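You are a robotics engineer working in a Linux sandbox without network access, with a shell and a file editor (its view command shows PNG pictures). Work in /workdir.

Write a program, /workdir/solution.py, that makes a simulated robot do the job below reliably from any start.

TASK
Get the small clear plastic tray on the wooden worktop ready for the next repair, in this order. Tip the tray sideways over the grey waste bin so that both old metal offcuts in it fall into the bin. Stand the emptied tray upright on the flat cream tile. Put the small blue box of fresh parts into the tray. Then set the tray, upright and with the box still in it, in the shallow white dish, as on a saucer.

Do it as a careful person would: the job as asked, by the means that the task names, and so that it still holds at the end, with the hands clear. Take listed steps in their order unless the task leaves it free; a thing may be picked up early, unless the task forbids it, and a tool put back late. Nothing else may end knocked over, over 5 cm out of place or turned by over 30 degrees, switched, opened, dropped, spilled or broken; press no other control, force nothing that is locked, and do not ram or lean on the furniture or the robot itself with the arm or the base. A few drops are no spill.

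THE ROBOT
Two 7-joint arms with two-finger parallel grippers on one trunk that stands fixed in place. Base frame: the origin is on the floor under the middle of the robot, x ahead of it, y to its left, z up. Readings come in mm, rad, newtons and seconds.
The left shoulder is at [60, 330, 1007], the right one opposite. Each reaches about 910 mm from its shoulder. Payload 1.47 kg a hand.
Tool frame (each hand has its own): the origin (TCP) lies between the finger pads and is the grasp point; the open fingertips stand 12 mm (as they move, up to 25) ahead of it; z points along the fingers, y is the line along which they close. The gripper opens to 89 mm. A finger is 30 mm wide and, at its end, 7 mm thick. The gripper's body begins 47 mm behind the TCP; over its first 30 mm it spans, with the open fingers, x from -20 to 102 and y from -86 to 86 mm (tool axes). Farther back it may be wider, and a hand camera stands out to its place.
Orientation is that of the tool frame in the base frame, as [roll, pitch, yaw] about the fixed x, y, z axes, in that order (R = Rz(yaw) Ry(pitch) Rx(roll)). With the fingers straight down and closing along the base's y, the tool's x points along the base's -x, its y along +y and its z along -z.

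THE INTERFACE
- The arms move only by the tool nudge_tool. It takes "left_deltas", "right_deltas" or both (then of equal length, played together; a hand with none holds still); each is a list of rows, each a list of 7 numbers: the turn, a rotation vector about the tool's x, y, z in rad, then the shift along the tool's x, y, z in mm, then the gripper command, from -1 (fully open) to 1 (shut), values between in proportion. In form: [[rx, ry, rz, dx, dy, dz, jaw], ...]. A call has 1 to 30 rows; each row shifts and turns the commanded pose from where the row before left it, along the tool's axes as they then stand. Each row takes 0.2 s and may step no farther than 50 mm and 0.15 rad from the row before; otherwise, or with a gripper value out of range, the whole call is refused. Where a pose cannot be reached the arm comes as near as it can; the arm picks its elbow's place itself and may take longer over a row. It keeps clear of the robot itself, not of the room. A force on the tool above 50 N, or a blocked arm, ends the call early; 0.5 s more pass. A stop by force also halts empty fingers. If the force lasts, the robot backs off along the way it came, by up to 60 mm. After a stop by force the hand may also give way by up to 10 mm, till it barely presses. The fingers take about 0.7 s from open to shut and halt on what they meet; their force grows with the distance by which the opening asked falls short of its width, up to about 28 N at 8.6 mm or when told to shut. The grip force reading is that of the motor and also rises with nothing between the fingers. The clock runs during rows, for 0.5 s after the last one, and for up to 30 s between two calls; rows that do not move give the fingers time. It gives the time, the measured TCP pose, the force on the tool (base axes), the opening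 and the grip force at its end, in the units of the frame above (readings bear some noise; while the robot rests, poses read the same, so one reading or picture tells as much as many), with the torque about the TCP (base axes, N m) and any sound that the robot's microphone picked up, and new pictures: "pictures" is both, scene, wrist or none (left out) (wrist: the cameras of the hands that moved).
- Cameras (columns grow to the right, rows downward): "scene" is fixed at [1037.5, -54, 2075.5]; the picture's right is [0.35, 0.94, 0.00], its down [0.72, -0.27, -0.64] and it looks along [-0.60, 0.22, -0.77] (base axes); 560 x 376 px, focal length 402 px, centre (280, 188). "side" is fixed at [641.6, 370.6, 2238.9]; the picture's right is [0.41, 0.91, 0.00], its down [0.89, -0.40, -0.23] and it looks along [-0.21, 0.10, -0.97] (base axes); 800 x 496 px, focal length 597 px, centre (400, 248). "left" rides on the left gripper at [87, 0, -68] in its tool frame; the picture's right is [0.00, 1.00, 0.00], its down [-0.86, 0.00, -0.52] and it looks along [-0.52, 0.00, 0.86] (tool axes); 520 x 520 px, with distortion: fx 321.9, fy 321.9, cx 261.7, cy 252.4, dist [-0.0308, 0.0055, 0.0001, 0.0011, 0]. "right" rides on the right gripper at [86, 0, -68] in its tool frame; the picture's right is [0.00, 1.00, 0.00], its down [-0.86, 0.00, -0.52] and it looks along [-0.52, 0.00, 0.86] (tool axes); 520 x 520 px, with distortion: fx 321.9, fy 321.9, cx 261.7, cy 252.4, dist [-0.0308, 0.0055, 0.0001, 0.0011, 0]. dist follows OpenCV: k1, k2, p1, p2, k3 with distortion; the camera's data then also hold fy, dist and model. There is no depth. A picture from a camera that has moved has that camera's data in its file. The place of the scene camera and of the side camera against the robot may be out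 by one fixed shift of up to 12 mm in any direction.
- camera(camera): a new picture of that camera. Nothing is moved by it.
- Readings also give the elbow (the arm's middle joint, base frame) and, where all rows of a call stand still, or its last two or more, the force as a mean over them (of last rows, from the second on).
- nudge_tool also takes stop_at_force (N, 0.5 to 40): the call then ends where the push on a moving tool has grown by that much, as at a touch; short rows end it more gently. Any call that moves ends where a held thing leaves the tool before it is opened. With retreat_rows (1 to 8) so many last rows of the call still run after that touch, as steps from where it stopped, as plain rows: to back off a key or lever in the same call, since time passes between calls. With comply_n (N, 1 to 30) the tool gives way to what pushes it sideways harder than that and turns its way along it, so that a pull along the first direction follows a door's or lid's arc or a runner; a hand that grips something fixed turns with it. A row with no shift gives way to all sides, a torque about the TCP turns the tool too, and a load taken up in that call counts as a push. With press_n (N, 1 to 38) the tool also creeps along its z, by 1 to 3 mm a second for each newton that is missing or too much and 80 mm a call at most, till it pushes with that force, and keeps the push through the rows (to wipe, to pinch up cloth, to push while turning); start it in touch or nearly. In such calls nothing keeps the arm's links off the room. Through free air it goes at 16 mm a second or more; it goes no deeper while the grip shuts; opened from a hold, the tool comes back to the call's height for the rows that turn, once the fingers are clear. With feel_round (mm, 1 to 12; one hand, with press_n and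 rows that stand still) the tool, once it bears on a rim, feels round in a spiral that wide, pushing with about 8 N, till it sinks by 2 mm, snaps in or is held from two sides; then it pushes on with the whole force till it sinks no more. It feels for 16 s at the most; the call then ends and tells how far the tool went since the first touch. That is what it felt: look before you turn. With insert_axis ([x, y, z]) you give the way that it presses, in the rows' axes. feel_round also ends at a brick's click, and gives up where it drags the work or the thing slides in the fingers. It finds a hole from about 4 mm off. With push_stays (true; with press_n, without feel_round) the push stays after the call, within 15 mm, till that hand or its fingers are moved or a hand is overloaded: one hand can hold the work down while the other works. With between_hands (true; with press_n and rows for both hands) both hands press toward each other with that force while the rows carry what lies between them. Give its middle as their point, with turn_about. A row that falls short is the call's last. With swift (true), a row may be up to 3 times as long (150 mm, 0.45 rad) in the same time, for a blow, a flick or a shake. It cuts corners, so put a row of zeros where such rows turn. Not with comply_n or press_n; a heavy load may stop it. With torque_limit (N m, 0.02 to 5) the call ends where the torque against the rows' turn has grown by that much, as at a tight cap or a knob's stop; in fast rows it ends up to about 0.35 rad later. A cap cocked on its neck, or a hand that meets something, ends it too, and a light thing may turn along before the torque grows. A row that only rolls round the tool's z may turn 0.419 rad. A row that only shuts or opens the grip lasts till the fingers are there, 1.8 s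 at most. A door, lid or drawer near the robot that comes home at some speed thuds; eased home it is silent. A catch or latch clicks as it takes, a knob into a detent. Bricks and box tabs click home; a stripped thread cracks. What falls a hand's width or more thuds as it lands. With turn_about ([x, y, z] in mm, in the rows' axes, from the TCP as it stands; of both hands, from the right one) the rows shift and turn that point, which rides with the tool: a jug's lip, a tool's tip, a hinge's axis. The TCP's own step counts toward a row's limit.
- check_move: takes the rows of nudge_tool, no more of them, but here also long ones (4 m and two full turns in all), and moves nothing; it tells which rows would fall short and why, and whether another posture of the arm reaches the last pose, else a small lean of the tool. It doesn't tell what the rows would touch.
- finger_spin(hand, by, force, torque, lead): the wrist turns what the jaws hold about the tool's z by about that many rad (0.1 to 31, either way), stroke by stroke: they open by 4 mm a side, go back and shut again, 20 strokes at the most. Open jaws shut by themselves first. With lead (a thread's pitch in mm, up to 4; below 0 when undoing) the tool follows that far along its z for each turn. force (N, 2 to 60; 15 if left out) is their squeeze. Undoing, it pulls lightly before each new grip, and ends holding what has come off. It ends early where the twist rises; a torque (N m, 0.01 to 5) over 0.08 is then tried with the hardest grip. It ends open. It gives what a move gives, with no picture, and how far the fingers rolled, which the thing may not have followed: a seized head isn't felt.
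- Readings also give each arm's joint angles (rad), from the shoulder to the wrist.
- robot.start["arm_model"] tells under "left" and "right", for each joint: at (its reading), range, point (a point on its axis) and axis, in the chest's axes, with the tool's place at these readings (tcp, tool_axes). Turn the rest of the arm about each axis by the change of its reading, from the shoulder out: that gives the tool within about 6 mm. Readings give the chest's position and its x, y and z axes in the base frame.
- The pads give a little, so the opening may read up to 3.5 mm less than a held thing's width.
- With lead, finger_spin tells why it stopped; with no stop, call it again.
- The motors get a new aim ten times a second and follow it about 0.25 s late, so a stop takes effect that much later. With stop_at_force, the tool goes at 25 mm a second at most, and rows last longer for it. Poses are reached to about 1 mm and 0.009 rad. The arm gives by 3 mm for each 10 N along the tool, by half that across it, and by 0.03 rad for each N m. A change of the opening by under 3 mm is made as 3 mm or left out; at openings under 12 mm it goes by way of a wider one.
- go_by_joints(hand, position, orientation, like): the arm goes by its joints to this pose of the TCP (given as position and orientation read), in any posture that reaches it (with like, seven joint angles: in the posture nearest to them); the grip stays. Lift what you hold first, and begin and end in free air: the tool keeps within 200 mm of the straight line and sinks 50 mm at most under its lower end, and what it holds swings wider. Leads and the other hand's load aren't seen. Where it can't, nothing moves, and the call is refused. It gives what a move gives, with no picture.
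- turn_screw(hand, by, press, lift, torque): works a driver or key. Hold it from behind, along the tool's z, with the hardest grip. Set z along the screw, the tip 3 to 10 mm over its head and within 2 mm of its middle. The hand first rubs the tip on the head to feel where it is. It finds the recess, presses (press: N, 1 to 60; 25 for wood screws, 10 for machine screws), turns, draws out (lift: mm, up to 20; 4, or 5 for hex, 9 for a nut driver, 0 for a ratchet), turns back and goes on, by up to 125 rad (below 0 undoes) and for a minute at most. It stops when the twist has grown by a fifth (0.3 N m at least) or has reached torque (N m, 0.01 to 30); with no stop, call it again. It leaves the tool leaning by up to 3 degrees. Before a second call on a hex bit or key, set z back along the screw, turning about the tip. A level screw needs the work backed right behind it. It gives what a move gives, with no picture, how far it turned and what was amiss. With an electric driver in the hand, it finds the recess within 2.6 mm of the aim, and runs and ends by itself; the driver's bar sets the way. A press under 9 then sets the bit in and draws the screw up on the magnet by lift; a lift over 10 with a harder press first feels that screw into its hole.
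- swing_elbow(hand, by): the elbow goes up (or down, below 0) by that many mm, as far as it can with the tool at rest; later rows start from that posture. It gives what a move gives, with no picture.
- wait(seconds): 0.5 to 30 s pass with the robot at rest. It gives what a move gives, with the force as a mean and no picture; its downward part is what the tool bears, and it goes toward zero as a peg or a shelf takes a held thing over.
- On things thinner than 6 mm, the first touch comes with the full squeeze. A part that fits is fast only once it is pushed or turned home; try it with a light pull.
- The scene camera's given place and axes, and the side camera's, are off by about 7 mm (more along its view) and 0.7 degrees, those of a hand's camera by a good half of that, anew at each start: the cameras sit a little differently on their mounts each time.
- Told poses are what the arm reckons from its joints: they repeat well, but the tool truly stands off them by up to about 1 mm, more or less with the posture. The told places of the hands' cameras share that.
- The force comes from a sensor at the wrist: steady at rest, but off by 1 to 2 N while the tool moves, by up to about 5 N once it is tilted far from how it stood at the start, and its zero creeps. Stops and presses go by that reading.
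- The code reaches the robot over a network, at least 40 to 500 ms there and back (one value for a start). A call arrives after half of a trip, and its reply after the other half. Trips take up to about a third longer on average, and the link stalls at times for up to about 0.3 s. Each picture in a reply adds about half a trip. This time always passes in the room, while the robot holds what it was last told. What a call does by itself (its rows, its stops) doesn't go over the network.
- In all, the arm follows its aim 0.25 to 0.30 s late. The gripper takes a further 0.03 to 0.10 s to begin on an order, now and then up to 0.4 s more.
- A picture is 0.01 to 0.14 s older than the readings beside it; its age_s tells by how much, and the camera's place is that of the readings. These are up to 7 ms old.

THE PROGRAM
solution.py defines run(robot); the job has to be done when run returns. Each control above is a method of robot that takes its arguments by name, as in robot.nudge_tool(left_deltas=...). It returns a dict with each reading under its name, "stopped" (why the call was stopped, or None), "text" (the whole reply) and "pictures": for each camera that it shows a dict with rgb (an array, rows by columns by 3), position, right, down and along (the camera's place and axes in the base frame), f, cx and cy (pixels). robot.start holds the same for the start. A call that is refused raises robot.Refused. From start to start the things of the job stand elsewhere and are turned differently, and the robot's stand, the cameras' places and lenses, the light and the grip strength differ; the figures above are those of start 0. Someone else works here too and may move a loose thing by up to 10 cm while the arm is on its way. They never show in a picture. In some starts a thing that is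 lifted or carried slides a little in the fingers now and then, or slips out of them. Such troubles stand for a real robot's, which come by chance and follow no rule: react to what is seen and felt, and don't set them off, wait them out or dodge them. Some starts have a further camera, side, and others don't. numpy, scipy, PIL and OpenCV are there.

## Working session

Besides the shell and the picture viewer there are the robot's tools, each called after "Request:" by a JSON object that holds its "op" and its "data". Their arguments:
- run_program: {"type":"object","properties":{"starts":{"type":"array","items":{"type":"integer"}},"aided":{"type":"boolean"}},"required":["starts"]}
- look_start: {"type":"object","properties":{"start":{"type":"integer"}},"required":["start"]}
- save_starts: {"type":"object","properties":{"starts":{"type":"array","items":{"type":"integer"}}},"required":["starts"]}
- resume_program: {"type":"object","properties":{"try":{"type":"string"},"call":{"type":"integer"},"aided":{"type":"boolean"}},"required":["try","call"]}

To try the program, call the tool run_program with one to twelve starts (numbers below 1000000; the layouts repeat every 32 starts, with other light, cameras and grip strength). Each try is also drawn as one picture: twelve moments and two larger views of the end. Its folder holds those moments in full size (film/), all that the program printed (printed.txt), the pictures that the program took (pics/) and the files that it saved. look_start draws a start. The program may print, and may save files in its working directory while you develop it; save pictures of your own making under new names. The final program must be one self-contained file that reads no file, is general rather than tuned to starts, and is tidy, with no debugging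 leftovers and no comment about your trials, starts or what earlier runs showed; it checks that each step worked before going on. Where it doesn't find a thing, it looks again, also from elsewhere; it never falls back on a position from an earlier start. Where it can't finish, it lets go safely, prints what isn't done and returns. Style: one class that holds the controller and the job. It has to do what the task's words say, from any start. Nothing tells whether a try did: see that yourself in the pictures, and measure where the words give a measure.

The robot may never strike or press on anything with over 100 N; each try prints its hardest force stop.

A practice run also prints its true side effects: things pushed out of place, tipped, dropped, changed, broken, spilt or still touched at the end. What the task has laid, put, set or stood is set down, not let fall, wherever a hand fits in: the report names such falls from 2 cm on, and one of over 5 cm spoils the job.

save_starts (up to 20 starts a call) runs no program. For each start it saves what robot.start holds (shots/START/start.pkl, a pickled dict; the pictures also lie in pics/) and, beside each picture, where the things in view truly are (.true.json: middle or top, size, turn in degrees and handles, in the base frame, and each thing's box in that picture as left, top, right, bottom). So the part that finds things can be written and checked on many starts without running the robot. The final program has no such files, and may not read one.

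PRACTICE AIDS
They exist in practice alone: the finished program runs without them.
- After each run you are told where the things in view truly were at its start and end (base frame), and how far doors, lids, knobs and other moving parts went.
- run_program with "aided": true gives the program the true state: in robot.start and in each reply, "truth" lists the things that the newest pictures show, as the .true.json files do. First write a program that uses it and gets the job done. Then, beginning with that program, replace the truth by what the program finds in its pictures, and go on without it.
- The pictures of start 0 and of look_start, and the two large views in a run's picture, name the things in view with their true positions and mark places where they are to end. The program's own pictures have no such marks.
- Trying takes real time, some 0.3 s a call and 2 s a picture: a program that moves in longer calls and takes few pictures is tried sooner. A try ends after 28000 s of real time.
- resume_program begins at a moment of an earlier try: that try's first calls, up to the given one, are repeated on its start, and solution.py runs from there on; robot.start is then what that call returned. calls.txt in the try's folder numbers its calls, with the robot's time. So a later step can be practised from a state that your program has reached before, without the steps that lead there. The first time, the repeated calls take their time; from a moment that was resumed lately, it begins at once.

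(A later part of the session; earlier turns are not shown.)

```bash
cd /workdir; cat src/30_see.py src/32_find.py
```

```text
# ---------------------------------------------------------------------------------- pictures

def make_view(picture):
    """A picture as maps of tint (0 on wood, lower toward blue) and log brightness, with its camera."""
    rgb = cv2.GaussianBlur(np.asarray(picture["rgb"], np.float32), (0, 0), 0.8) + 6
    warmth, light = np.log(rgb[..., 0] / rgb[..., 2]), np.log(rgb.mean(2))
    wooden = (warmth > 0.5) & (warmth < 1.1) & (light > 3.5)
    for _ in range(3):
        wood = np.median(warmth[wooden]) if wooden.sum() > 500 else 0.65
        wooden = (np.abs(warmth - wood) < 0.15) & (light > 3.5)
    wood_light = np.median(light[wooden]) if wooden.sum() > 500 else np.median(light)
    return SimpleNamespace(camera=camera_pose(picture), focal=np.array([picture["f"], picture.get("fy", picture["f"])]),
                           centre=np.array([picture["cx"], picture["cy"]]) - 0.5,
                           dist=picture.get("dist", np.zeros(5)), blockers=[],
                           maps=np.dstack([warmth - wood, light - wood_light]).astype(np.float32))


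def project(view, points):
    local = transform(inverse(view.camera), points)
    depth = np.maximum(local[..., 2], 1e-3)
    x, y = np.clip(local[..., 0] / depth, -2, 2), np.clip(local[..., 1] / depth, -2, 2)
    k1, k2, p1, p2, k3 = view.dist
    square = x * x + y * y
    gain = 1 + square * (k1 + square * (k2 + square * k3))
    bent = np.stack([x * gain + 2 * p1 * x * y + p2 * (square + 2 * x * x),
                     y * gain + 2 * p2 * x * y + p1 * (square + 2 * y * y)], -1)
    return (bent * view.focal + view.centre).astype(np.float32)


def sample(view, points):
    """Tint and brightness where the picture shows these points (rows by columns by 3); NaN outside it."""
    return cv2.remap(view.maps, project(view, points), None, cv2.INTER_LINEAR,
                     borderMode=cv2.BORDER_CONSTANT, borderValue=(np.nan, np.nan))


def ramp(values, zero, one):
    return np.clip((values - zero) / (one - zero), 0, 1)


def plan_view(view, frame, xs, ys, height, blockers=()):
    """The picture laid onto a level plane of the frame; NaN where it shows something else."""
    points = transform(frame, grid(xs, ys, [height])).reshape(len(xs), len(ys), 3)
    maps = sample(view, points)
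    maps[hidden(blockers, view.camera[:3, 3], points)] = np.nan
    return maps[..., 0], maps[..., 1]


def correlate(evidence, pattern):
    return cv2.filter2D(np.nan_to_num(evidence).astype(np.float32), -1, pattern.astype(np.float32),
                        borderType=cv2.BORDER_CONSTANT)


def across(points, along, outward, eye):
    """Directions that cross an edge as the eye sees it, on its outward side."""
    normals = np.cross(along, points - eye)
    return normals * (np.sign((normals * outward).sum(-1)) / length(normals))[..., None]


def outline(body, eye, spacing):
    """Points on the outline of a block as the eye sees it, and outward directions across it."""
    eye = transform(body.back, [eye])[0]
    points, normals = [np.zeros((0, 3))], [np.zeros((0, 3))]
    for axis, first, second in itertools.product(range(3), (-1, 1), (-1, 1)):
        a, b, reach = (axis + 1) % 3, (axis + 2) % 3, body.half[axis]
        if (first * eye[a] > body.half[a]) != (second * eye[b] > body.half[b]):
            edge = np.zeros((max(int(2 * reach / spacing), 2), 3))
            edge[:, axis] = np.linspace(-reach, reach, len(edge) + 2)[1:-1]
            edge[:, a], edge[:, b] = first * body.half[a], second * body.half[b]
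            points.append(edge)
            normals.append(across(edge, np.eye(3)[axis], edge, eye))
    return transform(body.frame, np.concatenate(points)), np.concatenate(normals) @ body.frame[:3, :3].T


def edges(view, points, normals, rate, blockers=(), band=0.0):
    """Edge points that a view shows, with the rule that rates the step from inside to outside.

    The step is taken over a band of the given width that lies outside the points.
    """
    eye, band = view.camera[:3, 3], np.broadcast_to(band, len(points))[:, None]
    shown = np.ones(len(points), bool)
    for probes in (points - 2 * normals, points + (band + 2) * normals) if len(points) else ():
        shown &= ~hidden([*blockers, *view.blockers], eye, probes) & ~np.isnan(sample(view, probes[None])[0, :, 0])
    return SimpleNamespace(view=view, points=points[shown], normals=normals[shown], band=band[shown], rate=rate,
                           pixel=length(points[shown] - eye)[:, None] / view.focal[0])


def rule(tint, light):
    """Rates a step by how much warmer and brighter it goes, from -1 to 1."""
    return lambda step: np.tanh(tint * step[..., 0] + light * step[..., 1])


TO_WARMER, TO_COOLER, TO_BRIGHTER = rule(2.9, 0), rule(-2.9, 0), rule(0, 1.25)
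# The way out from a pale thing on wood, from the tray on something pale, and from within a wall to its lit top.
OFF_PALE, OFF_RIM, ONTO_RIM = rule(2.5, -1), rule(7, -3), rule(0, 5)


def any_step(step):
    return np.tanh(np.hypot(step[..., 0], step[..., 1]) / 0.3)


def edge_rates(groups, motions=np.eye(4)[None], width=0.0):
    """How well each edge point lies on a step in its picture, after each of the motions."""
    rates = [np.zeros((len(motions), 0))]
    for group in groups:
        if len(group.points):
            reach = np.maximum(1.3 * group.pixel, width)
            inner, outer = (sample(group.view, transform(motions, group.points + offset * group.normals))
                            for offset in (-reach, group.band + reach))
            rates.append(np.nan_to_num(group.rate(outer - inner)))
    return np.hstack(rates)


def fit_edges(model, guess, spans, finest=0.1):
    """The pose near the guess whose model edges fit best; where they tell nothing, it keeps to the guess.

    model(pose) gives the edges; spans tells how far to search along and about the pose's own axes.
    """
    spans = np.array(spans, float)
    free = spans > 0
    steps = np.zeros((7 ** free.sum(), 6))
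    steps[:, free] = grid(*[np.linspace(-1, 1, 7)] * free.sum())
    found, shares, scale = guess, np.zeros(6), 1.0
    while scale * spans.max() > 1.5 * finest:
        tried = shares + scale * steps
        trials = guess @ pose((tried * spans)[:, :3], (tried * spans)[:, 3:])
        rates = edge_rates(model(found), trials @ inverse(found), max(0.25 * scale * spans.max(), 0.7))
        best = (rates.sum(1) - 3 * length(tried) ** 2).argmax()
        found, shares, scale = trials[best], tried[best], scale / 2
    return found


def furniture(bench, names=FURNITURE):
    return [solid(bench, *FURNITURE[name]) for name in names]


def search_bench(views, random):
    """The bench's pose, roughly: where its wood and its blue cabinet explain the colours best."""
    eyes, rays, tints = [], [], []
    for view in views:
        rows, columns = view.maps.shape[:2]
        pixels = grid(np.linspace(8, columns - 8, 26), np.linspace(8, rows - 8, 20))
        local = np.column_stack([(pixels - view.centre) / view.focal, np.ones(len(pixels))])
        rays.append(local @ view.camera[:3, :3].T)
        eyes.append(np.tile(view.camera[:3, 3], (len(pixels), 1)))
        tints.append(sample(view, (eyes[-1] + 500 * rays[-1])[None])[0, :, 0])
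    eyes, rays, tints = (np.concatenate(parts) for parts in (eyes, rays, tints))
    wood, blue = np.nan_to_num(ramp(np.abs(tints), 0.3, 0.15)), np.nan_to_num(ramp(tints, -0.75, -0.9))

    def benches(trials):
        return upright(trials * (1, 1, 0) + WORKTOP_Z * UP, trials[:, 2]) @ pose(-WORK_MIDDLE)

    def scores(trials):
        back = inverse(benches(trials))
        start = transform(back, eyes).astype(np.float32)
        along = (rays @ np.swapaxes(back[:, :3, :3], 1, 2)).astype(np.float32)
        top, shelf, cabinet = (entry(*FURNITURE[name], start, along) for name in ("worktop", "shelf", "cabinet"))
        planks = np.minimum(top, shelf)
        return (planks < cabinet) @ (2.5 * wood - 0.5 - blue) + (cabinet < planks) @ (4 * blue - 0.3 - 0.5 * wood)

    trials = random.uniform((100, -900, -np.pi), (1000, 900, np.pi), (5000, 3))
    for spread in (80, 50, 30, 20, 12, 8):
        rated = np.concatenate([scores(part) for part in np.array_split(trials, len(trials) // 100)])
        best = trials[np.argsort(-rated)[:int(spread / 2)]]
        trials = np.concatenate([best, random.choice(best, 600) + random.normal(0, spread, (600, 3)) * (1, 1, 0.002)])
    return benches(best[:1])[0]


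def fit_bench(views, guess, reach):
    def model(bench):
        groups = []
        for view, name in itertools.product(views, ("worktop", "shelf", "cabinet")):
            body, = furniture(bench, [name])
            others = furniture(bench, {"worktop", "shelf", "cabinet", "handles"} - {name})
            points, normals = outline(body, view.camera[:3, 3], 8 if name == "cabinet" else 20)
            near = transform(inverse(bench), points)[:, 0] < 900
            rate = TO_WARMER if name == "cabinet" else TO_COOLER
            groups.append(edges(view, points[near], normals[near], rate, others))
        return groups

    middle = pose(WORK_MIDDLE)
    found = fit_edges(lambda frame: model(frame @ inverse(middle)), guess @ middle, (reach, reach, 0, 0, 0, reach / 500), 0.4)
    return found @ inverse(middle)


def search_bin(views, bench):
    """The bin's pose, roughly: where a dull grey cone stands on the worktop."""
    cell, score = 5, 0
    xs, ys, span = np.arange(-200, 800, cell), np.arange(-200, 700, cell), np.arange(-160, 161, cell)
    radius = np.hypot(*np.meshgrid(span, span))
    for view, share in itertools.product(views, (0, 0.5, 1)):
        tint, light = plan_view(view, bench, xs, ys, share * BIN_HEIGHT, view.blockers)
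        grey = ramp(tint, -0.35, -0.5) * ramp(tint, -0.95, -0.8) * ramp(light, 0.6, 0.3)
        beyond = radius - BIN_FOOT - share * (BIN_RIM - BIN_FOOT)
        score = score + correlate(grey - 0.5 * ramp(tint, -0.35, -0.2), (beyond < 0) - 0.6 * (np.abs(beyond - 20) < 20))
    score[(xs < 50) | (xs > 500)] = score[:, (ys < 50) | (ys > 520)] = -np.inf
    i, j = np.unravel_index(score.argmax(), score.shape)
    return bench @ pose((xs[i], ys[j], 0))


def bin_edges(view, frame):
    angles = np.linspace(0, 2 * np.pi, 90, endpoint=False)
    ring = np.column_stack([np.cos(angles), np.sin(angles), 0 * angles])
    foot, top = frame[:3, 3] + BIN_FOOT * ring, frame[:3, 3] + BIN_RIM * ring + BIN_HEIGHT * UP
    facing = ((view.camera[:3, 3] - foot) * (ring - UP * (BIN_RIM - BIN_FOOT) / BIN_HEIGHT)).sum(1) > 0
    sides = [edges(view, np.linspace(foot[i], top[i], 25), np.tile(ring[i], (25, 1)), any_step)
             for i in np.flatnonzero(facing != np.roll(facing, 1))]
    return [edges(view, top, ring, any_step), edges(view, foot[facing], ring[facing], TO_WARMER), *sides]


def fit_bin(views, guess, reach):
    return fit_edges(lambda frame: sum((bin_edges(view, frame) for view in views), []), guess, (reach, reach, 0, 0, 0, 0), 0.4)


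SPACING = 3.0
# Stretches of a finger's outline in its camera, from the middle of its pad's end: both ends and the way outward.
FINGER_EDGES = np.array([((-15.2, 0, -4), (-14.8, 0, -34), (-1, 0, 0)), ((-11, 0, -0.3), (11, 0, -0.3), (0, 0, 1)),
                         ((14.6, 1.5, -0.6), (14.6, 5, -0.6), (0, 0, 1)), ((14.6, 7.5, -3), (14.6, 7.5, -14), (0, 1, 0)),
                         ((14.6, 8.5, -19), (14.6, 8.5, -36), (0, 1, 0))])


def camera_shift(view, tool, gap):
    """How far the hand's camera sits from its told place, in tool axes, judged by the open fingers."""
    lines = np.concatenate([FINGER_EDGES, FINGER_EDGES * (1, -1, 1)])
    first, last, outward = np.moveaxis(np.repeat(lines, 8, 0), 1, 0)
    points = first + np.resize(np.linspace(0, 1, 8), len(first))[:, None] * (last - first)
    points += np.outer(np.repeat((1, -1), len(first) // 2), (0, gap / 2, 0)) + fingertip(gap) * UP
    normals = across(points, last - first, outward, (inverse(tool) @ view.camera)[:3, 3]) @ tool[:3, :3].T
    found = fit_edges(lambda frame: [edges(view, transform(frame, points), normals, TO_BRIGHTER)], tool, (14, 14, 14, 0, 0, 0), 0.05)
    return -(inverse(tool) @ found)[:3, 3]


def rim(name, frame, eye, inset):
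    """Points round a thing's top, so far in from its outside, and outward directions across that line."""
    x, y, z = SIZE[name]
    points, outward = [], []
    for out, reach, run in (((1, 0, 0), x / 2, y / 2), ((-1, 0, 0), x / 2, y / 2), ((0, 1, 0), y / 2, x / 2), ((0, -1, 0), y / 2, x / 2)):
        along = np.arange(CORNER - run, run - CORNER, SPACING)
        points.append(np.multiply(out, reach - inset) + np.outer(along, np.cross(UP, out)) + z * UP)
        outward.append(np.tile(out, (len(along), 1)))
    points, outward = transform(frame, np.concatenate(points)), np.concatenate(outward) @ frame[:3, :3].T
    return points, across(points, np.cross(frame[:3, 2], outward), outward, eye)


def thing_edges(view, name, frame):
    """The edges of a thing: those that tell whether it is there, and for a hollow one the inside of its rim.

    Pale things show their outline against the worktop's wood, and elsewhere only their lit rims.
    """
    eye, z = view.camera[:3, 3], SIZE[name][2]
    if name == "box":
        return [edges(view, *outline(thing_solid(name, frame), eye, SPACING), TO_WARMER)]
    inner = [edges(view, *rim(name, frame, eye, WALL), ONTO_RIM)] if name in HOLLOW else []
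    if abs(frame[2, 3] - WORKTOP_Z) > 1:
        return [edges(view, *rim(name, frame, eye, 0), OFF_RIM), *inner]
    points, normals = rim(name, frame, eye, 0)
    face = np.maximum(-z * normals[:, 2], 0)
    rays = points + (face[:, None] + 3) * normals - eye
    behind = eye + rays * ((WORKTOP_Z - eye[2]) / np.minimum(rays[:, 2:], -1))
    on_wood = (transform(inverse(view.bench), behind)[:, :2].min(1) > 5) & ~hidden(view.blockers, eye, behind)
    return [edges(view, points[on_wood], normals[on_wood], OFF_PALE, band=face[on_wood]), *inner]


def sighting(view, name, frame):
    """How well a thing at this pose suits the picture, on the whole and on its worst side, and how much of it shows."""
    groups, (x, y, _) = thing_edges(view, name, frame), SIZE[name]
    rates = edge_rates(groups[:1], width=1.0)[0]
    local = transform(inverse(frame), groups[0].points)[:, :2] / (x, y)
    sides = np.argmax(np.hstack([local, -local]), 1)
    means = [rates[sides == side].mean() for side in range(4) if (sides == side).sum() >= 5]
    return SimpleNamespace(name=name, frame=frame, sides=len(means), share=len(rates) * SPACING / (2 * (x + y)),
                           mean=rates.mean() if means else 0.0, worst=min(means, default=0.0), rim=edge_rates(groups[1:], width=1.0))


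def fit_thing(view, name, guess, reach):
    frame = fit_edges(lambda frame: thing_edges(view, name, frame), guess, (reach, reach, 0, 0, 0, reach / 50))
    return sighting(view, name, frame)


def blocked(view, solids):
    return SimpleNamespace(**{**vars(view), "blockers": view.blockers + solids})


def without_edges(view, name, frame):
    """The view with a thing's edges blanked out, lest they be taken for those of what stands on it."""
    eye, blank = view.camera[:3, 3], np.zeros(view.maps.shape[:2], np.uint8)
    lines = [outline(thing_solid(name, frame), eye, 1)[0]] + [rim(name, frame, eye, inset)[0] for inset in (0, WALL) if name in HOLLOW]
    radius = int(round(2 * view.focal[0] / length(frame[:3, 3] - eye)))
    for pixel in project(view, np.concatenate(lines)).round().astype(int).tolist():
        cv2.circle(blank, pixel, radius, 1, -1)
    return SimpleNamespace(**{**vars(view), "maps": np.where(blank[..., None], np.nan, view.maps).astype(np.float32)})


def search_thing(view, name):
    """The likeliest poses of a thing on the worktop, roughly: where a patch of its colour and size lies on wood."""
    x, y, z = SIZE[name]
    xs, ys, span = np.arange(0, 900, CELL), np.arange(0, 600, CELL), np.arange(-84, 85, CELL)
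    tint, light = np.stack([plan_view(view, view.bench, xs, ys, height, view.blockers) for height in (0.1 * z, z)], 1)
    blue = ramp(tint, -0.95, -1.3)
    pale = ramp(tint, -0.25, -0.45) * ramp(light, -0.6, -0.2) * (1 - blue)
    own, other = np.mean((blue, pale) if name == "box" else (pale, blue), 1)
    yaws, scores = np.arange(0, np.pi, np.pi / 18), []
    for yaw in yaws:
        local = grid(span, span, [0]) @ upright((0, 0, 0), yaw)[:3, :3]
        beyond = (np.abs(local[:, :2]) - (x / 2, y / 2)).max(1).reshape(len(span), -1)
        core, ring = ramp(beyond, 2, -2) * (beyond > -20), ramp(np.abs(beyond - 9), 7, 4)
        scores.append(correlate(2 * own + 1.4 * other - 1, core / core.sum()) - correlate(own + other / 2, ring / ring.sum()))
    best, poses = np.max(scores, 0), []
    for _ in range(4):
        i, j = np.unravel_index(best.argmax(), best.shape)
        if best[i, j] > 0.15:
            poses.append(view.bench @ upright((xs[i], ys[j], 0), yaws[np.argmax(np.array(scores)[:, i, j])]))
        best[length(grid(xs - xs[i], ys - ys[j])).reshape(best.shape) < 0.6 * x] = 0
    return poses


def find_on_worktop(view, name):
    """The pose of a thing that shows all its sides and suits the picture better than another would, or None."""
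    def merit(seen):
        return (seen.mean + seen.worst) / 2 * (seen.sides == 4)

    guesses = search_thing(view, name)
    if name == "box":
        guesses = [guess @ upright((0, 0, 0), yaw) for guess in guesses for yaw in (0, -0.5, 0.5)]
    for seen in sorted((fit_thing(view, name, guess, 11 if name == "box" else 7) for guess in guesses), key=merit, reverse=True):
        rivals = [other for other in SIZE if "box" not in (name, other) and other != name]
        if merit(seen) > (0.75 if name == "box" else 0.58) and all(
                fit_thing(view, other, seen.frame, 7).mean < seen.mean for other in rivals):
            return seen.frame
    return None


def fit_held(view, held, tool, grip):
    """The grip near the given one that suits the picture: between the pads the thing may slide and turn."""
    def model(frame):
        frame = frame @ inverse(pivot)
        if held.load is None:
            return thing_edges(view, held.name, frame)
        box = frame @ held.load
        return thing_edges(blocked(view, [thing_solid("box", box)]), "tray", frame) + thing_edges(view, "box", box)

    def merit(frame):
        return edge_rates(model(frame)).sum() - 0.7 * length(difference(start, frame)[0])

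    view = SimpleNamespace(**{**vars(view), "blockers": hand_solids(tool, held.gap + 9 * (held.width > 2 * WALL))})
    pivot = upright(transform(grip, [(fingertip(held.gap) - 5) * UP])[0], np.arctan2(grip[0, 1], -grip[1, 1]))
    start = tool @ inverse(grip) @ pivot
    slides = ((0, 0, 0), (0, 0, -5), (0, 0, -10), (-7, 0, -3), (7, 0, -3), (-7, 0, 4), (7, 0, 4))
    found = max((fit_edges(model, start @ pose(slide), (3.5, 0, 3.5, 0, 0.1, 0), 0.5) for slide in slides), key=merit)
    found = fit_edges(model, fit_edges(model, found, (0, 2, 0, 0.04, 0, 0.04)), (1.5, 0, 1.5, 0, 0.04, 0))
    return pivot @ inverse(found) @ tool
```

```bash
cd /workdir; sed -n 150,252p src/20_arm.py; cat src/40_steps.py
```

```text
    radii = np.concatenate([arm.radii, hand[:, 3]])[:, None]
    groups = np.concatenate([arm.carrier, np.full(len(hand), 6)])
    return [solid(np.eye(4), (centres - radii)[part].min(0), (centres + radii)[part].max(0))
            for part in (groups <= 1, (groups == 2) | (groups == 3), (groups == 4) | (groups == 5), groups == 6)]


# ---------------------------------------------------------------------------------- planning
#
# Ways of moving are weighed many at a time. A set of plans is a dict of arrays with one row for
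# each plan: its joints, tool pose, finger gap and cost so far, the poses it has passed ("path"),
# and, where it has to do with a thing, the tool's pose in that thing's frame ("grip").
#
# Room is the distance from obstacles, stretched for the parts that are meant to work near
# small things, so that one limit serves for the arm, the hand and the fingers.

ABOVE, RELEASE = 42.0, 9.0
# How high over a thing's foot the fingertips hold it; on the box they stay over the tray's rim.
TIPS = {"tray": 2.0, "dish": 3.0, "box": 17.0}
# How far over its place a thing may be let go where the fingers have no room to open lower down.
DROPS = np.array([0.0, 13.0])
POUR_TILTS = np.radians((0, 45, 90, 130))


def choose(plans, index):
    return {key: value[index] for key, value in plans.items()}


def count(plans):
    return len(plans["cost"])


def repeat(plans, times):
    return choose(plans, np.repeat(np.arange(count(plans)), times))


def cheapest(plans, number, per=None, each=3):
    """The cheapest plans; with per, only so many of those that share that field's value."""
    plans = choose(plans, np.argsort(plans["cost"]))
    if per and count(plans):
        order = np.argsort(plans[per], kind="stable")
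        rank = np.arange(len(order)) - np.searchsorted(plans[per][order], plans[per][order])
        plans = choose(plans, np.sort(order[rank < each]))
    return choose(plans, slice(number))


def promising(plans, number, random):
    """A draw of so many plans that favours the cheap ones but keeps their variety."""
    return choose(plans, np.argsort(plans["cost"] - random.gumbel(0, 1.5, count(plans)))[:number])


def refine(attempt, plans, knobs, random, budget):
    """The cheapest results of attempt(plans), which reads so many numbers from -1 to 1 in their field "knobs".

    The knobs are set at random first, and then to values near those that did well.
    """
    sources = np.resize(np.argsort(plans["cost"]), 2 * budget * bool(count(plans)))
    settings, best = random.uniform(-1, 1, (len(sources), knobs)), None
    for spread in (0.3, 0.15, None):
        results = attempt({**choose(plans, sources), "knobs": settings, "source": sources})
        best = results if best is None else {key: np.concatenate([best[key], results[key]]) for key in best}
        best = cheapest(best, budget, "source")
        if not spread or not count(best):
            return best
        parents = np.resize(np.arange(min(count(best), 25)), budget // 2)
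        sources = best["source"][parents]
        settings = np.clip(best["knobs"][parents] + random.normal(0, spread, (len(parents), knobs)), -1, 1)


def hand_room(world, tools, gaps, grips=None, held=None):
    centres, radii = transform(tools, hand_spheres(gaps)[..., :3]), hand_spheres([0])[0, :, 3]
    stretch = np.where(radii < 7, 6.0, 2.5)
    if held:
        x, y, z = SIZE[held]
        corners = grid(np.linspace(2 - x / 2, x / 2 - 2, 4), np.linspace(2 - y / 2, y / 2 - 2, 3), (7, z - 2))
        centres = np.concatenate([centres, transform(tools @ inverse(grips), corners)], 1)
        radii, stretch = np.append(radii, np.full(len(corners), 2)), np.append(stretch, np.full(len(corners), 6))
    tall, low = (distance(solids, centres) - radii for solids in (world.tall, world.low))
    return (stretch * np.minimum(tall / 2, low)).min(1)


def room(arm, world, joints, gaps, grips=None, held=None):
    links = link_poses(arm, joints)
    tools, centres = links[:, 6] @ arm.tool, arm_centres(arm, links)
    moving = arm.carrier >= 2
    tall, low = (distance(solids, centres[:, moving]) - arm.radii[moving] for solids in (world.tall, world.low))
    palm = np.vstack([PALM[:6], (0, 0, -10, 60)])
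    others = arm.carrier <= 3
    own = length(transform(tools, palm[:, :3])[:, :, None] - centres[:, None, others]) - palm[:, 3:] - arm.radii[others]
    camera = length(transform(tools, palm[:1, :3]) - centres[:, arm.carrier == 4]) - palm[0, 3] - 39
    return np.minimum.reduce([tall.min(1), 1.5 * low.min(1), own.min((1, 2)) - 15, camera.min(1),
                              hand_room(world, tools, gaps, grips, held)])


def strain(joints, space):
    """What it costs to stand so near to obstacles and to the ends of the joints' ranges."""
    slack = np.minimum(joints - EASY_LOW, EASY_HIGH - joints).min(1)
    return (20 / np.maximum(space, 1)) ** 2 + 1.5 * ramp(slack, 0.35, 0)


def in_range(arm, tools):
    return length(tools[:, :3, 3] - 247 * tools[:, :3, 2] - arm.points[0]) < 720



# ------------------------------------------------------------------------------------- steps

SQUARE = ((0.0,),)
ASKEW = ((0.0,), (-0.2, 0.2), (-0.4, 0.4, -0.6, 0.6, np.pi / 4))
EASY, HARD, HOPELESS = 5.0, 9.0, 30.0
ROUNDS = 16
# How far the dish may be moved and turned to make room for the hand.
DISH_SHIFT = (38, np.radians(22))
TILE_YAWS = np.arange(12) * np.pi / 6
BOX_OFFSETS = (-10, 0, 10)


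def seat(name):
    """How high over its own foot a thing bears another."""
    return FLOOR if name in HOLLOW else SIZE[name][2]


def lies_in(things, name, host):
    """Whether the one thing stands in or on the other."""
    if name not in things or host not in things:
        return False
    x, y, z = (inverse(things[host]) @ things[name])[:3, 3]
    return abs(x) < SIZE[host][0] / 4 and abs(y) < SIZE[host][1] / 4 and abs(z - seat(host)) < 3


def after(things, name, frame):
    """The things as they will stand when this one has gone there, with what it holds."""
    result = {**things, name: frame}
    if name == "tray" and lies_in(things, "box", "tray"):
        result["box"] = frame @ inverse(things["tray"]) @ things["box"]
    return result


def make_step(name, host, places, skews=SQUARE, pour=False):
    """A thing's move to one of several places, (pose, cost) each: on its host, or else in the base frame."""
    places = [place for place in places if place[1] < min(cost for _, cost in places) + HOPELESS / 2]
    least = min(cost for _, cost in places)
    return SimpleNamespace(name=name, host=host, places=[(frame, cost - least) for frame, cost in places],
                           skews=skews, pour=pour, lift=8.0 if name == "dish" else ABOVE)


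def spots_of(step, things):
    base = things[step.host] @ pose(seat(step.host) * UP) if step.host else np.eye(4)
    return [(base @ frame, cost) for frame, cost in step.places]


def tile_step(costs, **details):
    return make_step("tray", "tile", [(upright((0, 0, 0), yaw), cost) for yaw, cost in zip(TILE_YAWS, costs)], **details)


def box_step(costs):
    places = [(upright((x, 0, 0), turn * np.pi / 2), cost) for x, cost in zip(BOX_OFFSETS, costs) for turn in range(4)]
    return make_step("box", "tray", places, ASKEW)


def dish_step():
    places = [(upright((x, y, 0), yaw), abs(x) / 10 + abs(y)) for x, y in ((0, 0), (-5.5, 0), (5.5, 0), (0, -3), (0, 3))
              for yaw in (0, np.pi)]
    return make_step("tray", "dish", places)
```

```bash
cd /workdir; cat src/50_job.py src/55_look.py src/60_run.py
```

```text
# ----------------------------------------------------------------------------------- the job

class TrayJob:
    """Drives the robot through the job and keeps what it knows of the bench."""

    def __init__(self, robot):
        self.robot = robot
        self.reading = robot.start
        self.random = np.random.default_rng(0)
        self.arms = {hand: make_arm(robot.start, hand) for hand in HANDS}
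        self.jaws = dict.fromkeys(HANDS, -1.0)
        self.bench = None
        self.things = {}
        self.clutter = []
        self.last_seen = {}
        self.held = None
        self.emptied = self.stood = False
        self.shifted = []

    # ------------------------------------------------------------------------------- moving

    def call(self, control, **arguments):
        reply = getattr(self.robot, control)(**arguments)
        if "left_position" in reply:
            self.reading = reply
        return reply

    def tool(self, hand):
        return tool_pose(self.reading, hand)

    def joints(self, hand):
        return np.array(self.reading[hand + "_joint angles"])

    def gap(self, hand):
        return self.reading[hand + "_finger_gap"]

    def move(self, hand, goals, step=30.0, **options):
        """Goes straight from pose to pose, at most so many mm a row. Tells why it was stopped, if it was."""
        rows = [[*row, self.jaws[hand]] for row in rows_through(self.tool(hand), goals, step).tolist()]
        for first in range(0, len(rows), 30):
            stopped = self.call("nudge_tool", **{hand + "_deltas": rows[first:first + 30]}, **options)["stopped"]
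            if stopped:
                return stopped
        return None

    def settle(self, hand, goal):
        """Moves the short way to the pose and takes up what is left of the arm's lag."""
        for _ in range(3):
            shift, turn = difference(self.tool(hand), goal)
            if length(shift) < 0.8 and length(turn) < 0.012 or self.move(hand, [goal], 20):
                return

    def set_gap(self, hand, gap):
        self.jaws[hand] = float(np.clip(1 - 2 * gap / GAP_OPEN, -1, 1))
        self.call("nudge_tool", **{hand + "_deltas": [[0, 0, 0, 0, 0, 0, self.jaws[hand]]] * 2})

    def go_to_posture(self, hand, goal):
        """Brings the empty hand to a posture by its joints, round all that is in the way."""
        arm = self.arms[hand]
        for _ in range(4):
            if same_posture(arm, self.joints(hand), goal):
                return True
            start = self.joints(hand)
            route = plan_route(arm, self.world(hand, self.things), start, goal, self.gap(hand), self.random)
            try:
                for first, last in zip([start, *route], route) if route else ():
                    parts = int(np.ceil(np.abs((last - first) * (1, 1, 1, 1, 0.7, 0.7, 0.5)).max() / 0.5))
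                    for posture in np.linspace(first, last, parts + 1)[1:]:
                        tool = link_poses(arm, posture[None])[0, 6] @ arm.tool
                        angles = Rotation.from_matrix(tool[:3, :3]).as_euler("xyz")
                        self.call("go_by_joints", hand=hand, position=tool[:3, 3].tolist(),
                                  orientation=angles.tolist(), like=posture.tolist())
            except self.robot.Refused:
                continue
        return same_posture(arm, self.joints(hand), goal)

    def rest(self, hand):
        if not self.go_to_posture(hand, self.arms[hand].rest):
            raise RuntimeError(f"the {hand} arm finds no way back to its rest")

    def back_off(self, hand):
        """Lifts the empty hand out from among the things and draws it back as far as there is room."""
        if self.tool(hand)[2, 3] < WORKTOP_Z + 75:
            self.move(hand, [shifted(self.tool(hand), ABOVE * UP)], 10)
        for back in (110, 60, 20):
            goal = drawn_back(self.tool(hand), back)
            if goal[2, 3] < WORKTOP_Z + 220 and self.can_follow(hand, [goal]):
                self.move(hand, [goal])
                return

    # ----------------------------------------------------------------------------- planning

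    def world(self, hand, things, carried=None, least=10.0):
        """What one arm has to keep clear of: the tall things widely, the low ones narrowly."""
        other = self.arms[OTHER[hand]]
        tall = furniture(self.bench, [name for name in FURNITURE if name != "worktop"]) + [thing_solid("bin", things["bin"])]
        tall += arm_solids(other, other.rest) + [solid(np.eye(4), *part) for part in STAND]
        gone = (carried, "box") if carried == "tray" and lies_in(things, "box", "tray") else (carried,)
        low = furniture(shifted(self.bench, -SKIM * UP), ["worktop"])
        low += [thing_solid(name, shifted(things[name], -SKIM * UP * (name == "tile")))
                for name in SIZE if name in things and name not in gone]
        return SimpleNamespace(tall=tall, low=low + self.clutter, least=least, bench=self.bench)

    def standing(self, hand, grip, width):
        """The one plan that stands where the arm is now."""
        tool = self.tool(hand)
        fields = {"joints": self.joints(hand), "tool": tool, "path": tool[None], "grip": grip, "gap": width,
                  "width": width, "cost": 0.0, "worst": 0.0, "origin": 0}
        return {key: np.array([value]) for key, value in fields.items()}

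    def can_follow(self, hand, goals):
        grip, held = (self.held.grip, self.held.name) if self.held else (np.eye(4), None)
        plans, world = self.standing(hand, grip, self.gap(hand)), self.world(hand, self.things, held, 2.0)
        for goal in goals:
            plans = follow(self.arms[hand], world, plans, goal, held)
        return count(plans) > 0

    def plan_step(self, step, things, least=10.0):
        """The cheapest way for either hand to do the step, with the least cost for each of its places."""
        spots = spots_of(step, things)
        best = SimpleNamespace(step=step, hand=None, cost=HOPELESS, costs=np.full(len(spots), HOPELESS))
        for skews, (hand, arm) in itertools.product(step.skews, self.arms.items()):
            if best.cost < EASY and skews[0]:
                break
            world = self.world(hand, things, step.name, least)
            grips = skewed(grips_for(step.name), skews)
            grips = choose(grips, np.isin(grips["kind"], plan_ends(arm, world, grips, spots)["kind"]))
            reaches = plan_reach(arm, self.world(hand, things, None, least), grips, things[step.name], self.random)
            plans = plan_lift(arm, world, reaches, step)
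            if step.pour:
                plans = cheapest(plan_pour(arm, world, plans, things["bin"], self.random, 600), 20, "origin", 1)
            plans = plan_set_down(arm, world, plans, step, spots, self.random, 200)
            np.minimum.at(best.costs, plans["spot"], plans["cost"])
            if count(plans) and plans["cost"][0] < best.cost:
                best.hand, best.cost, best.reach = hand, plans["cost"][0], choose(reaches, plans["origin"][0])
        return best

    def dish_costs(self, things):
        """What it will cost to bring the tray into the dish from each of its places on the tile."""
        costs = HOPELESS
        for yaw in (0, np.pi):
            tray = things["dish"] @ upright((0, 0, FLOOR + 9), yaw) @ pose((4, 0, 0))
            done = {**things, "tray": tray, "box": tray @ pose((max(BOX_OFFSETS), 0, FLOOR))}
            costs = np.minimum(costs, self.plan_step(tile_step(0 * TILE_YAWS), done).costs)
        return np.minimum(costs, np.roll(costs, len(costs) // 2))

    def free_places(self, name):
        """Poses near a thing at which it would stand on the worktop clear of all else."""
        frame, (x, y, _) = self.things[name], SIZE[name]
        reach, turn = DISH_SHIFT if name == "dish" else (250, np.pi)
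        offsets = self.random.uniform(-1, 1, (400, 3)) * (reach, reach, turn)
        offsets = offsets[length(offsets[:, :2]) < reach]
        frames = upright((offsets + frame[:3, 3]) * (1, 1, 0) + WORKTOP_Z * UP, yaw_of(frame) + offsets[:, 2])
        feet = transform(frames, grid(np.linspace(-x, x, 7) / 2, np.linspace(-y, y, 5) / 2, [8]))
        world = self.world(HANDS[0], self.things, name)
        clear = distance(world.tall + world.low[1:], feet).min(1) > 3 + reach / 20
        return frames[clear & (distance(furniture(self.bench, ["cupboard"]), feet - 200 * UP).max(1) < -10)]

    def plan_shift(self, name, rate):
        """A way to move a thing to a free place where rate(things) is low. Its cost includes that rate."""
        good = []
        for _ in range(4):
            frames = self.free_places(name)[:60]
            places = [(frame, 0) for frame in frames]
            costs = self.plan_step(make_step(name, None, places, skews=ASKEW), self.things).costs if places else []
            for index in np.argsort(costs):
                if costs[index] < HOPELESS and sum(cost < EASY for _, cost in good) < 4:
                    good.append((frames[index], rate(after(self.things, name, frames[index]))))
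            if sum(cost < HARD for _, cost in good) >= 2:
                break
        good = [place for place in good if place[1] < HOPELESS]
        if not good:
            return SimpleNamespace(hand=None, cost=HOPELESS)
        way = self.plan_step(make_step(name, None, good, skews=ASKEW), self.things)
        way.cost += min(cost for _, cost in good)
        return way

    def plan_eased(self, step):
        """The way to do the step or, where that is hard, a way to move its thing to a handier place first."""
        way = self.plan_step(step, self.things)
        for _ in range(3):
            if way.cost > HARD:
                way = min(way, self.plan_step(step, self.things), key=lambda way: way.cost)
        if way.cost > (2 * HARD if self.shifted[-1:] == [step.name] else HARD):
            shift = self.plan_shift(step.name, lambda things: self.plan_step(step, things).cost)
            if shift.cost + 1 < way.cost:
                return shift
        return way if way.hand else self.plan_step(step, self.things, 4.0)

    def plan_next(self):
        """The next thing to move, and how."""
        things = self.things
        if not self.emptied or not self.stood or not (lies_in(things, "tray", "tile") or lies_in(things, "box", "tray")):
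            costs = self.dish_costs(things)
            return self.plan_dish_shift(costs.min(), lambda things: self.dish_costs(things).min()) or self.plan_eased(
                tile_step(costs + 2 * np.abs(np.sin(TILE_YAWS)), pour=not self.emptied))
        if not lies_in(things, "box", "tray"):
            boxed = [{**things, "box": things["tray"] @ pose((x, 0, FLOOR))} for x in BOX_OFFSETS]
            return self.plan_eased(box_step([self.plan_step(dish_step(), things).cost for things in boxed]))
        way = self.plan_eased(dish_step())
        return self.plan_dish_shift(way.cost - EASY, lambda things: self.plan_step(dish_step(), things).cost) or way

    def plan_dish_shift(self, cost, rate):
        """A way to draw the dish a little out of a corner where it is hard to reach, if that helps."""
        if cost > EASY and "dish" not in self.shifted:
            shift = self.plan_shift("dish", rate)
            if shift.cost + 1 < cost:
                return shift
        return None

    def plan_carry(self, step):
        """A way from where the hand stands to do the rest of the step with what it holds, or None."""
        held, arm = self.held, self.arms[self.held.hand]
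        for least, budget in ((10.0, 400), (10.0, 1500), (4.0, 1500)):
            world = self.world(held.hand, self.things, held.name, least)
            plans = self.standing(held.hand, held.grip, held.width)
            if step.pour and not self.emptied:
                plans = cheapest(plan_pour(arm, world, plans, self.things["bin"], self.random, budget), 20)
            plans = plan_set_down(arm, world, plans, step, spots_of(step, self.things), self.random, budget)
            if count(plans):
                return choose(plans, 0)
        return None

    # ------------------------------------------------------------------------------ looking

    def look_around(self):
        """Looks from one place after another until every thing is found."""
        points = transform(self.bench, grid(np.arange(10, 900, 25), np.arange(10, 560, 25), [10]))
        unseen = np.ones(len(points))
        for _ in range(10):
            missing = [name for name in SIZE if name not in self.things]
            if not missing:
                return
            weights, options = np.zeros(len(points)), []
            for name in missing:
                centre, spread = self.last_seen.get(name, (transform(self.bench, [WORK_MIDDLE])[0], 250))
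                weights += unseen / (1 + (length(points - centre) / spread) ** 6)
            for hand, arm in self.arms.items():
                world = self.world(hand, self.things, least=20.0)
                world.low.append(solid(self.bench, (0, 0, 0), (1500, 620, 70)))
                plans = plan_look(arm, world, points, weights * (distance(world.tall, points) > 5), self.random)
                options += [(cost, hand, choose(plans, 0)) for cost in plans["cost"]]
            if options:
                _, hand, plan = min(options, key=lambda option: option[0])
                self.rest(OTHER[hand])
                self.set_gap(hand, GAP_OPEN)
                if self.go_to_posture(hand, plan["joints"]):
                    self.look(hand)
                    unseen[plan["shown"]] *= 0.1
        if any(name not in self.things for name in SIZE):
            raise RuntimeError("not found: " + ", ".join(name for name in SIZE if name not in self.things))

    def forget(self, name, place):
        self.things.pop(name, None)
        self.last_seen[name] = place, 120

    def stands(self, name, planned):
        """Whether the thing is still about where it was when a move was planned."""
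        return name in self.things and near(self.things[name], planned, 15, 0.25)

    # ----------------------------------------------------------------------------- handling

    def pick_up(self, way):
        """Aims at the thing, looking twice more on the way, grips it and lifts it."""
        hand, name, reach = way.hand, way.step.name, way.reach
        planned = self.things[name]
        self.rest(OTHER[hand])
        self.set_gap(hand, reach["gap"])
        if not self.go_to_posture(hand, reach["joints"]):
            return
        for _ in range(2):
            self.look(hand)
            if not self.stands(name, planned):
                return
            grasp = self.things[name] @ reach["open"]
            above = shifted(grasp, ABOVE * UP)
            if not self.can_follow(hand, [above, grasp]) or self.move(hand, [above], 20):
                return
        self.settle(hand, above)
        if self.move(hand, [grasp], 5, stop_at_force=6):
            return
        self.set_gap(hand, 0)
        if not -4 < self.gap(hand) - reach["width"] < (22 if name == "box" else 4):
            self.set_gap(hand, reach["gap"])
            return
        load = inverse(self.things["tray"]) @ self.things["box"] if name == "tray" and lies_in(self.things, "box", name) else None
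        self.held = SimpleNamespace(hand=hand, name=name, grip=reach["grip"], load=load, gap=self.gap(hand),
                                    width=max(reach["width"], self.gap(hand)))
        self.carry([shifted(self.tool(hand), 1.5 * way.step.lift * UP)], 12)
        self.look(hand)

    def carry(self, goals, step=42.0, **options):
        """Moves the held thing. Tells whether it got there, still between the fingers."""
        if not self.held:
            return False
        stopped = self.move(self.held.hand, goals, step, **options)
        if self.gap(self.held.hand) < max(self.held.gap - 20, 0.7) or "left the tool" in (stopped or ""):
            self.lose()
        return bool(self.held) and not stopped

    def convey(self, goals):
        """Carries the held thing from pose to pose, with a look at it after each."""
        for goal in goals:
            if not self.carry([goal]):
                return False
            self.look(self.held.hand)
        return bool(self.held)

    def lose(self):
        """Notes that the thing has left the fingers, and opens them."""
        held, self.held = self.held, None
        for name in (held.name, "box") if held.load is not None else (held.name,):
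            self.forget(name, self.tool(held.hand)[:3, 3] * (1, 1, 0) + WORKTOP_Z * UP)
        self.set_gap(held.hand, min(held.width + RELEASE, GAP_OPEN))

    def pour(self, plan):
        """Tips the tray over the bin, rights it, and looks whether it is empty."""
        planned, stages = self.things["bin"], plan["pour"]
        if self.convey(plan["path"][1:3]) and self.stands("bin", planned) and self.carry(stages[1:3], 36):
            if self.carry(stages[3:], 25):
                self.call("wait", seconds=0.5)
                self.look(self.held.hand)
            if self.carry(stages[2::-1]):
                self.look(self.held.hand)
                self.emptied = bool(self.held) and self.tray_is_empty()

    def set_down(self, step, plan):
        """Brings the held thing over its place, looking twice more, lowers it till it bears, and lets go."""
        held, planned = self.held, self.things.get(step.host)
        if not self.convey(plan["path"][1:3]):
            return
        for last in (False, True):
            if step.host and not self.stands(step.host, planned):
                return
            spot = spots_of(step, self.things)[plan["spot"]][0]
            ends = shifted(spot @ held.grip, np.outer(np.arange(DROPS[-1] + 3), UP))
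            world = self.world(held.hand, self.things, held.name)
            drop = np.argmax(np.minimum(room_to_open(world, ends, np.full(len(ends), held.width)), 21))
            above = shifted(ends[0], step.lift * UP)
            if not self.can_follow(held.hand, [above, ends[drop]]) or not (last or self.convey([above])):
                return
        self.settle(held.hand, above)
        if step.lift < 20 or self.carry([shifted(ends[0], 20 * UP)], 5, stop_at_force=5):
            self.carry([ends[drop] if drop > 3 else shifted(ends[0], -4 * UP)], 2, stop_at_force=3)
        if self.held and self.tool(held.hand)[2, 3] > ends[drop, 2, 3] + 7:
            self.carry([above], 10)
        elif self.held:
            if 0 < drop <= 3:
                self.move(held.hand, [ends[drop]])
            self.set_gap(held.hand, min(held.width + RELEASE, GAP_OPEN))
            self.things[held.name], self.held = spot, None
            if held.load is not None:
                self.things["box"] = spot @ held.load
            self.shifted.append(None if step.host else held.name)

    def finish_step(self, step):
        """Does the rest of the step with the held thing, planning anew after each hitch."""
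        for _ in range(6):
            plan = self.held and (step.host is None or step.host in self.things) and self.plan_carry(step)
            if not plan:
                return
            if step.pour and not self.emptied:
                self.pour(plan)
            else:
                self.set_down(step, plan)

    def put_aside(self):
        """Stands the held thing on a free place of the worktop."""
        if self.held:
            name = self.held.name
            self.finish_step(make_step(name, None, [(frame, 0) for frame in self.free_places(name)[:60]]))

    # ------------------------------------------------------------------------------ the whole

    def undone(self):
        boxed = lies_in(self.things, "box", "tray")
        done = {"tip the offcuts into the bin": self.emptied, "stand the tray on the tile": self.stood,
                "put the box into the tray": boxed,
                "set the tray in the dish": boxed and lies_in(self.things, "tray", "dish")}
        return [part for part in done if not done[part]]

    def work(self):
        self.survey()
        for _ in range(ROUNDS):
            self.look_around()
            if not self.undone():
                return
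            way = self.plan_next()
            if not way.hand:
                continue
            self.pick_up(way)
            self.finish_step(way.step)
            self.put_aside()
            if self.held:
                raise RuntimeError(f"no place to set the {self.held.name} down")
            self.back_off(way.hand)
            self.look(way.hand)
            self.stood |= self.emptied and lies_in(self.things, "tray", "tile")

    def run(self):
        try:
            self.work()
            for hand in HANDS:
                self.rest(hand)
        except (RuntimeError, self.robot.Refused) as trouble:
            print("Stopped:", trouble)
        print("Not done: " + "; ".join(self.undone()) if self.undone() else "The job is done.")


def run(robot):
    TrayJob(robot).run()
```

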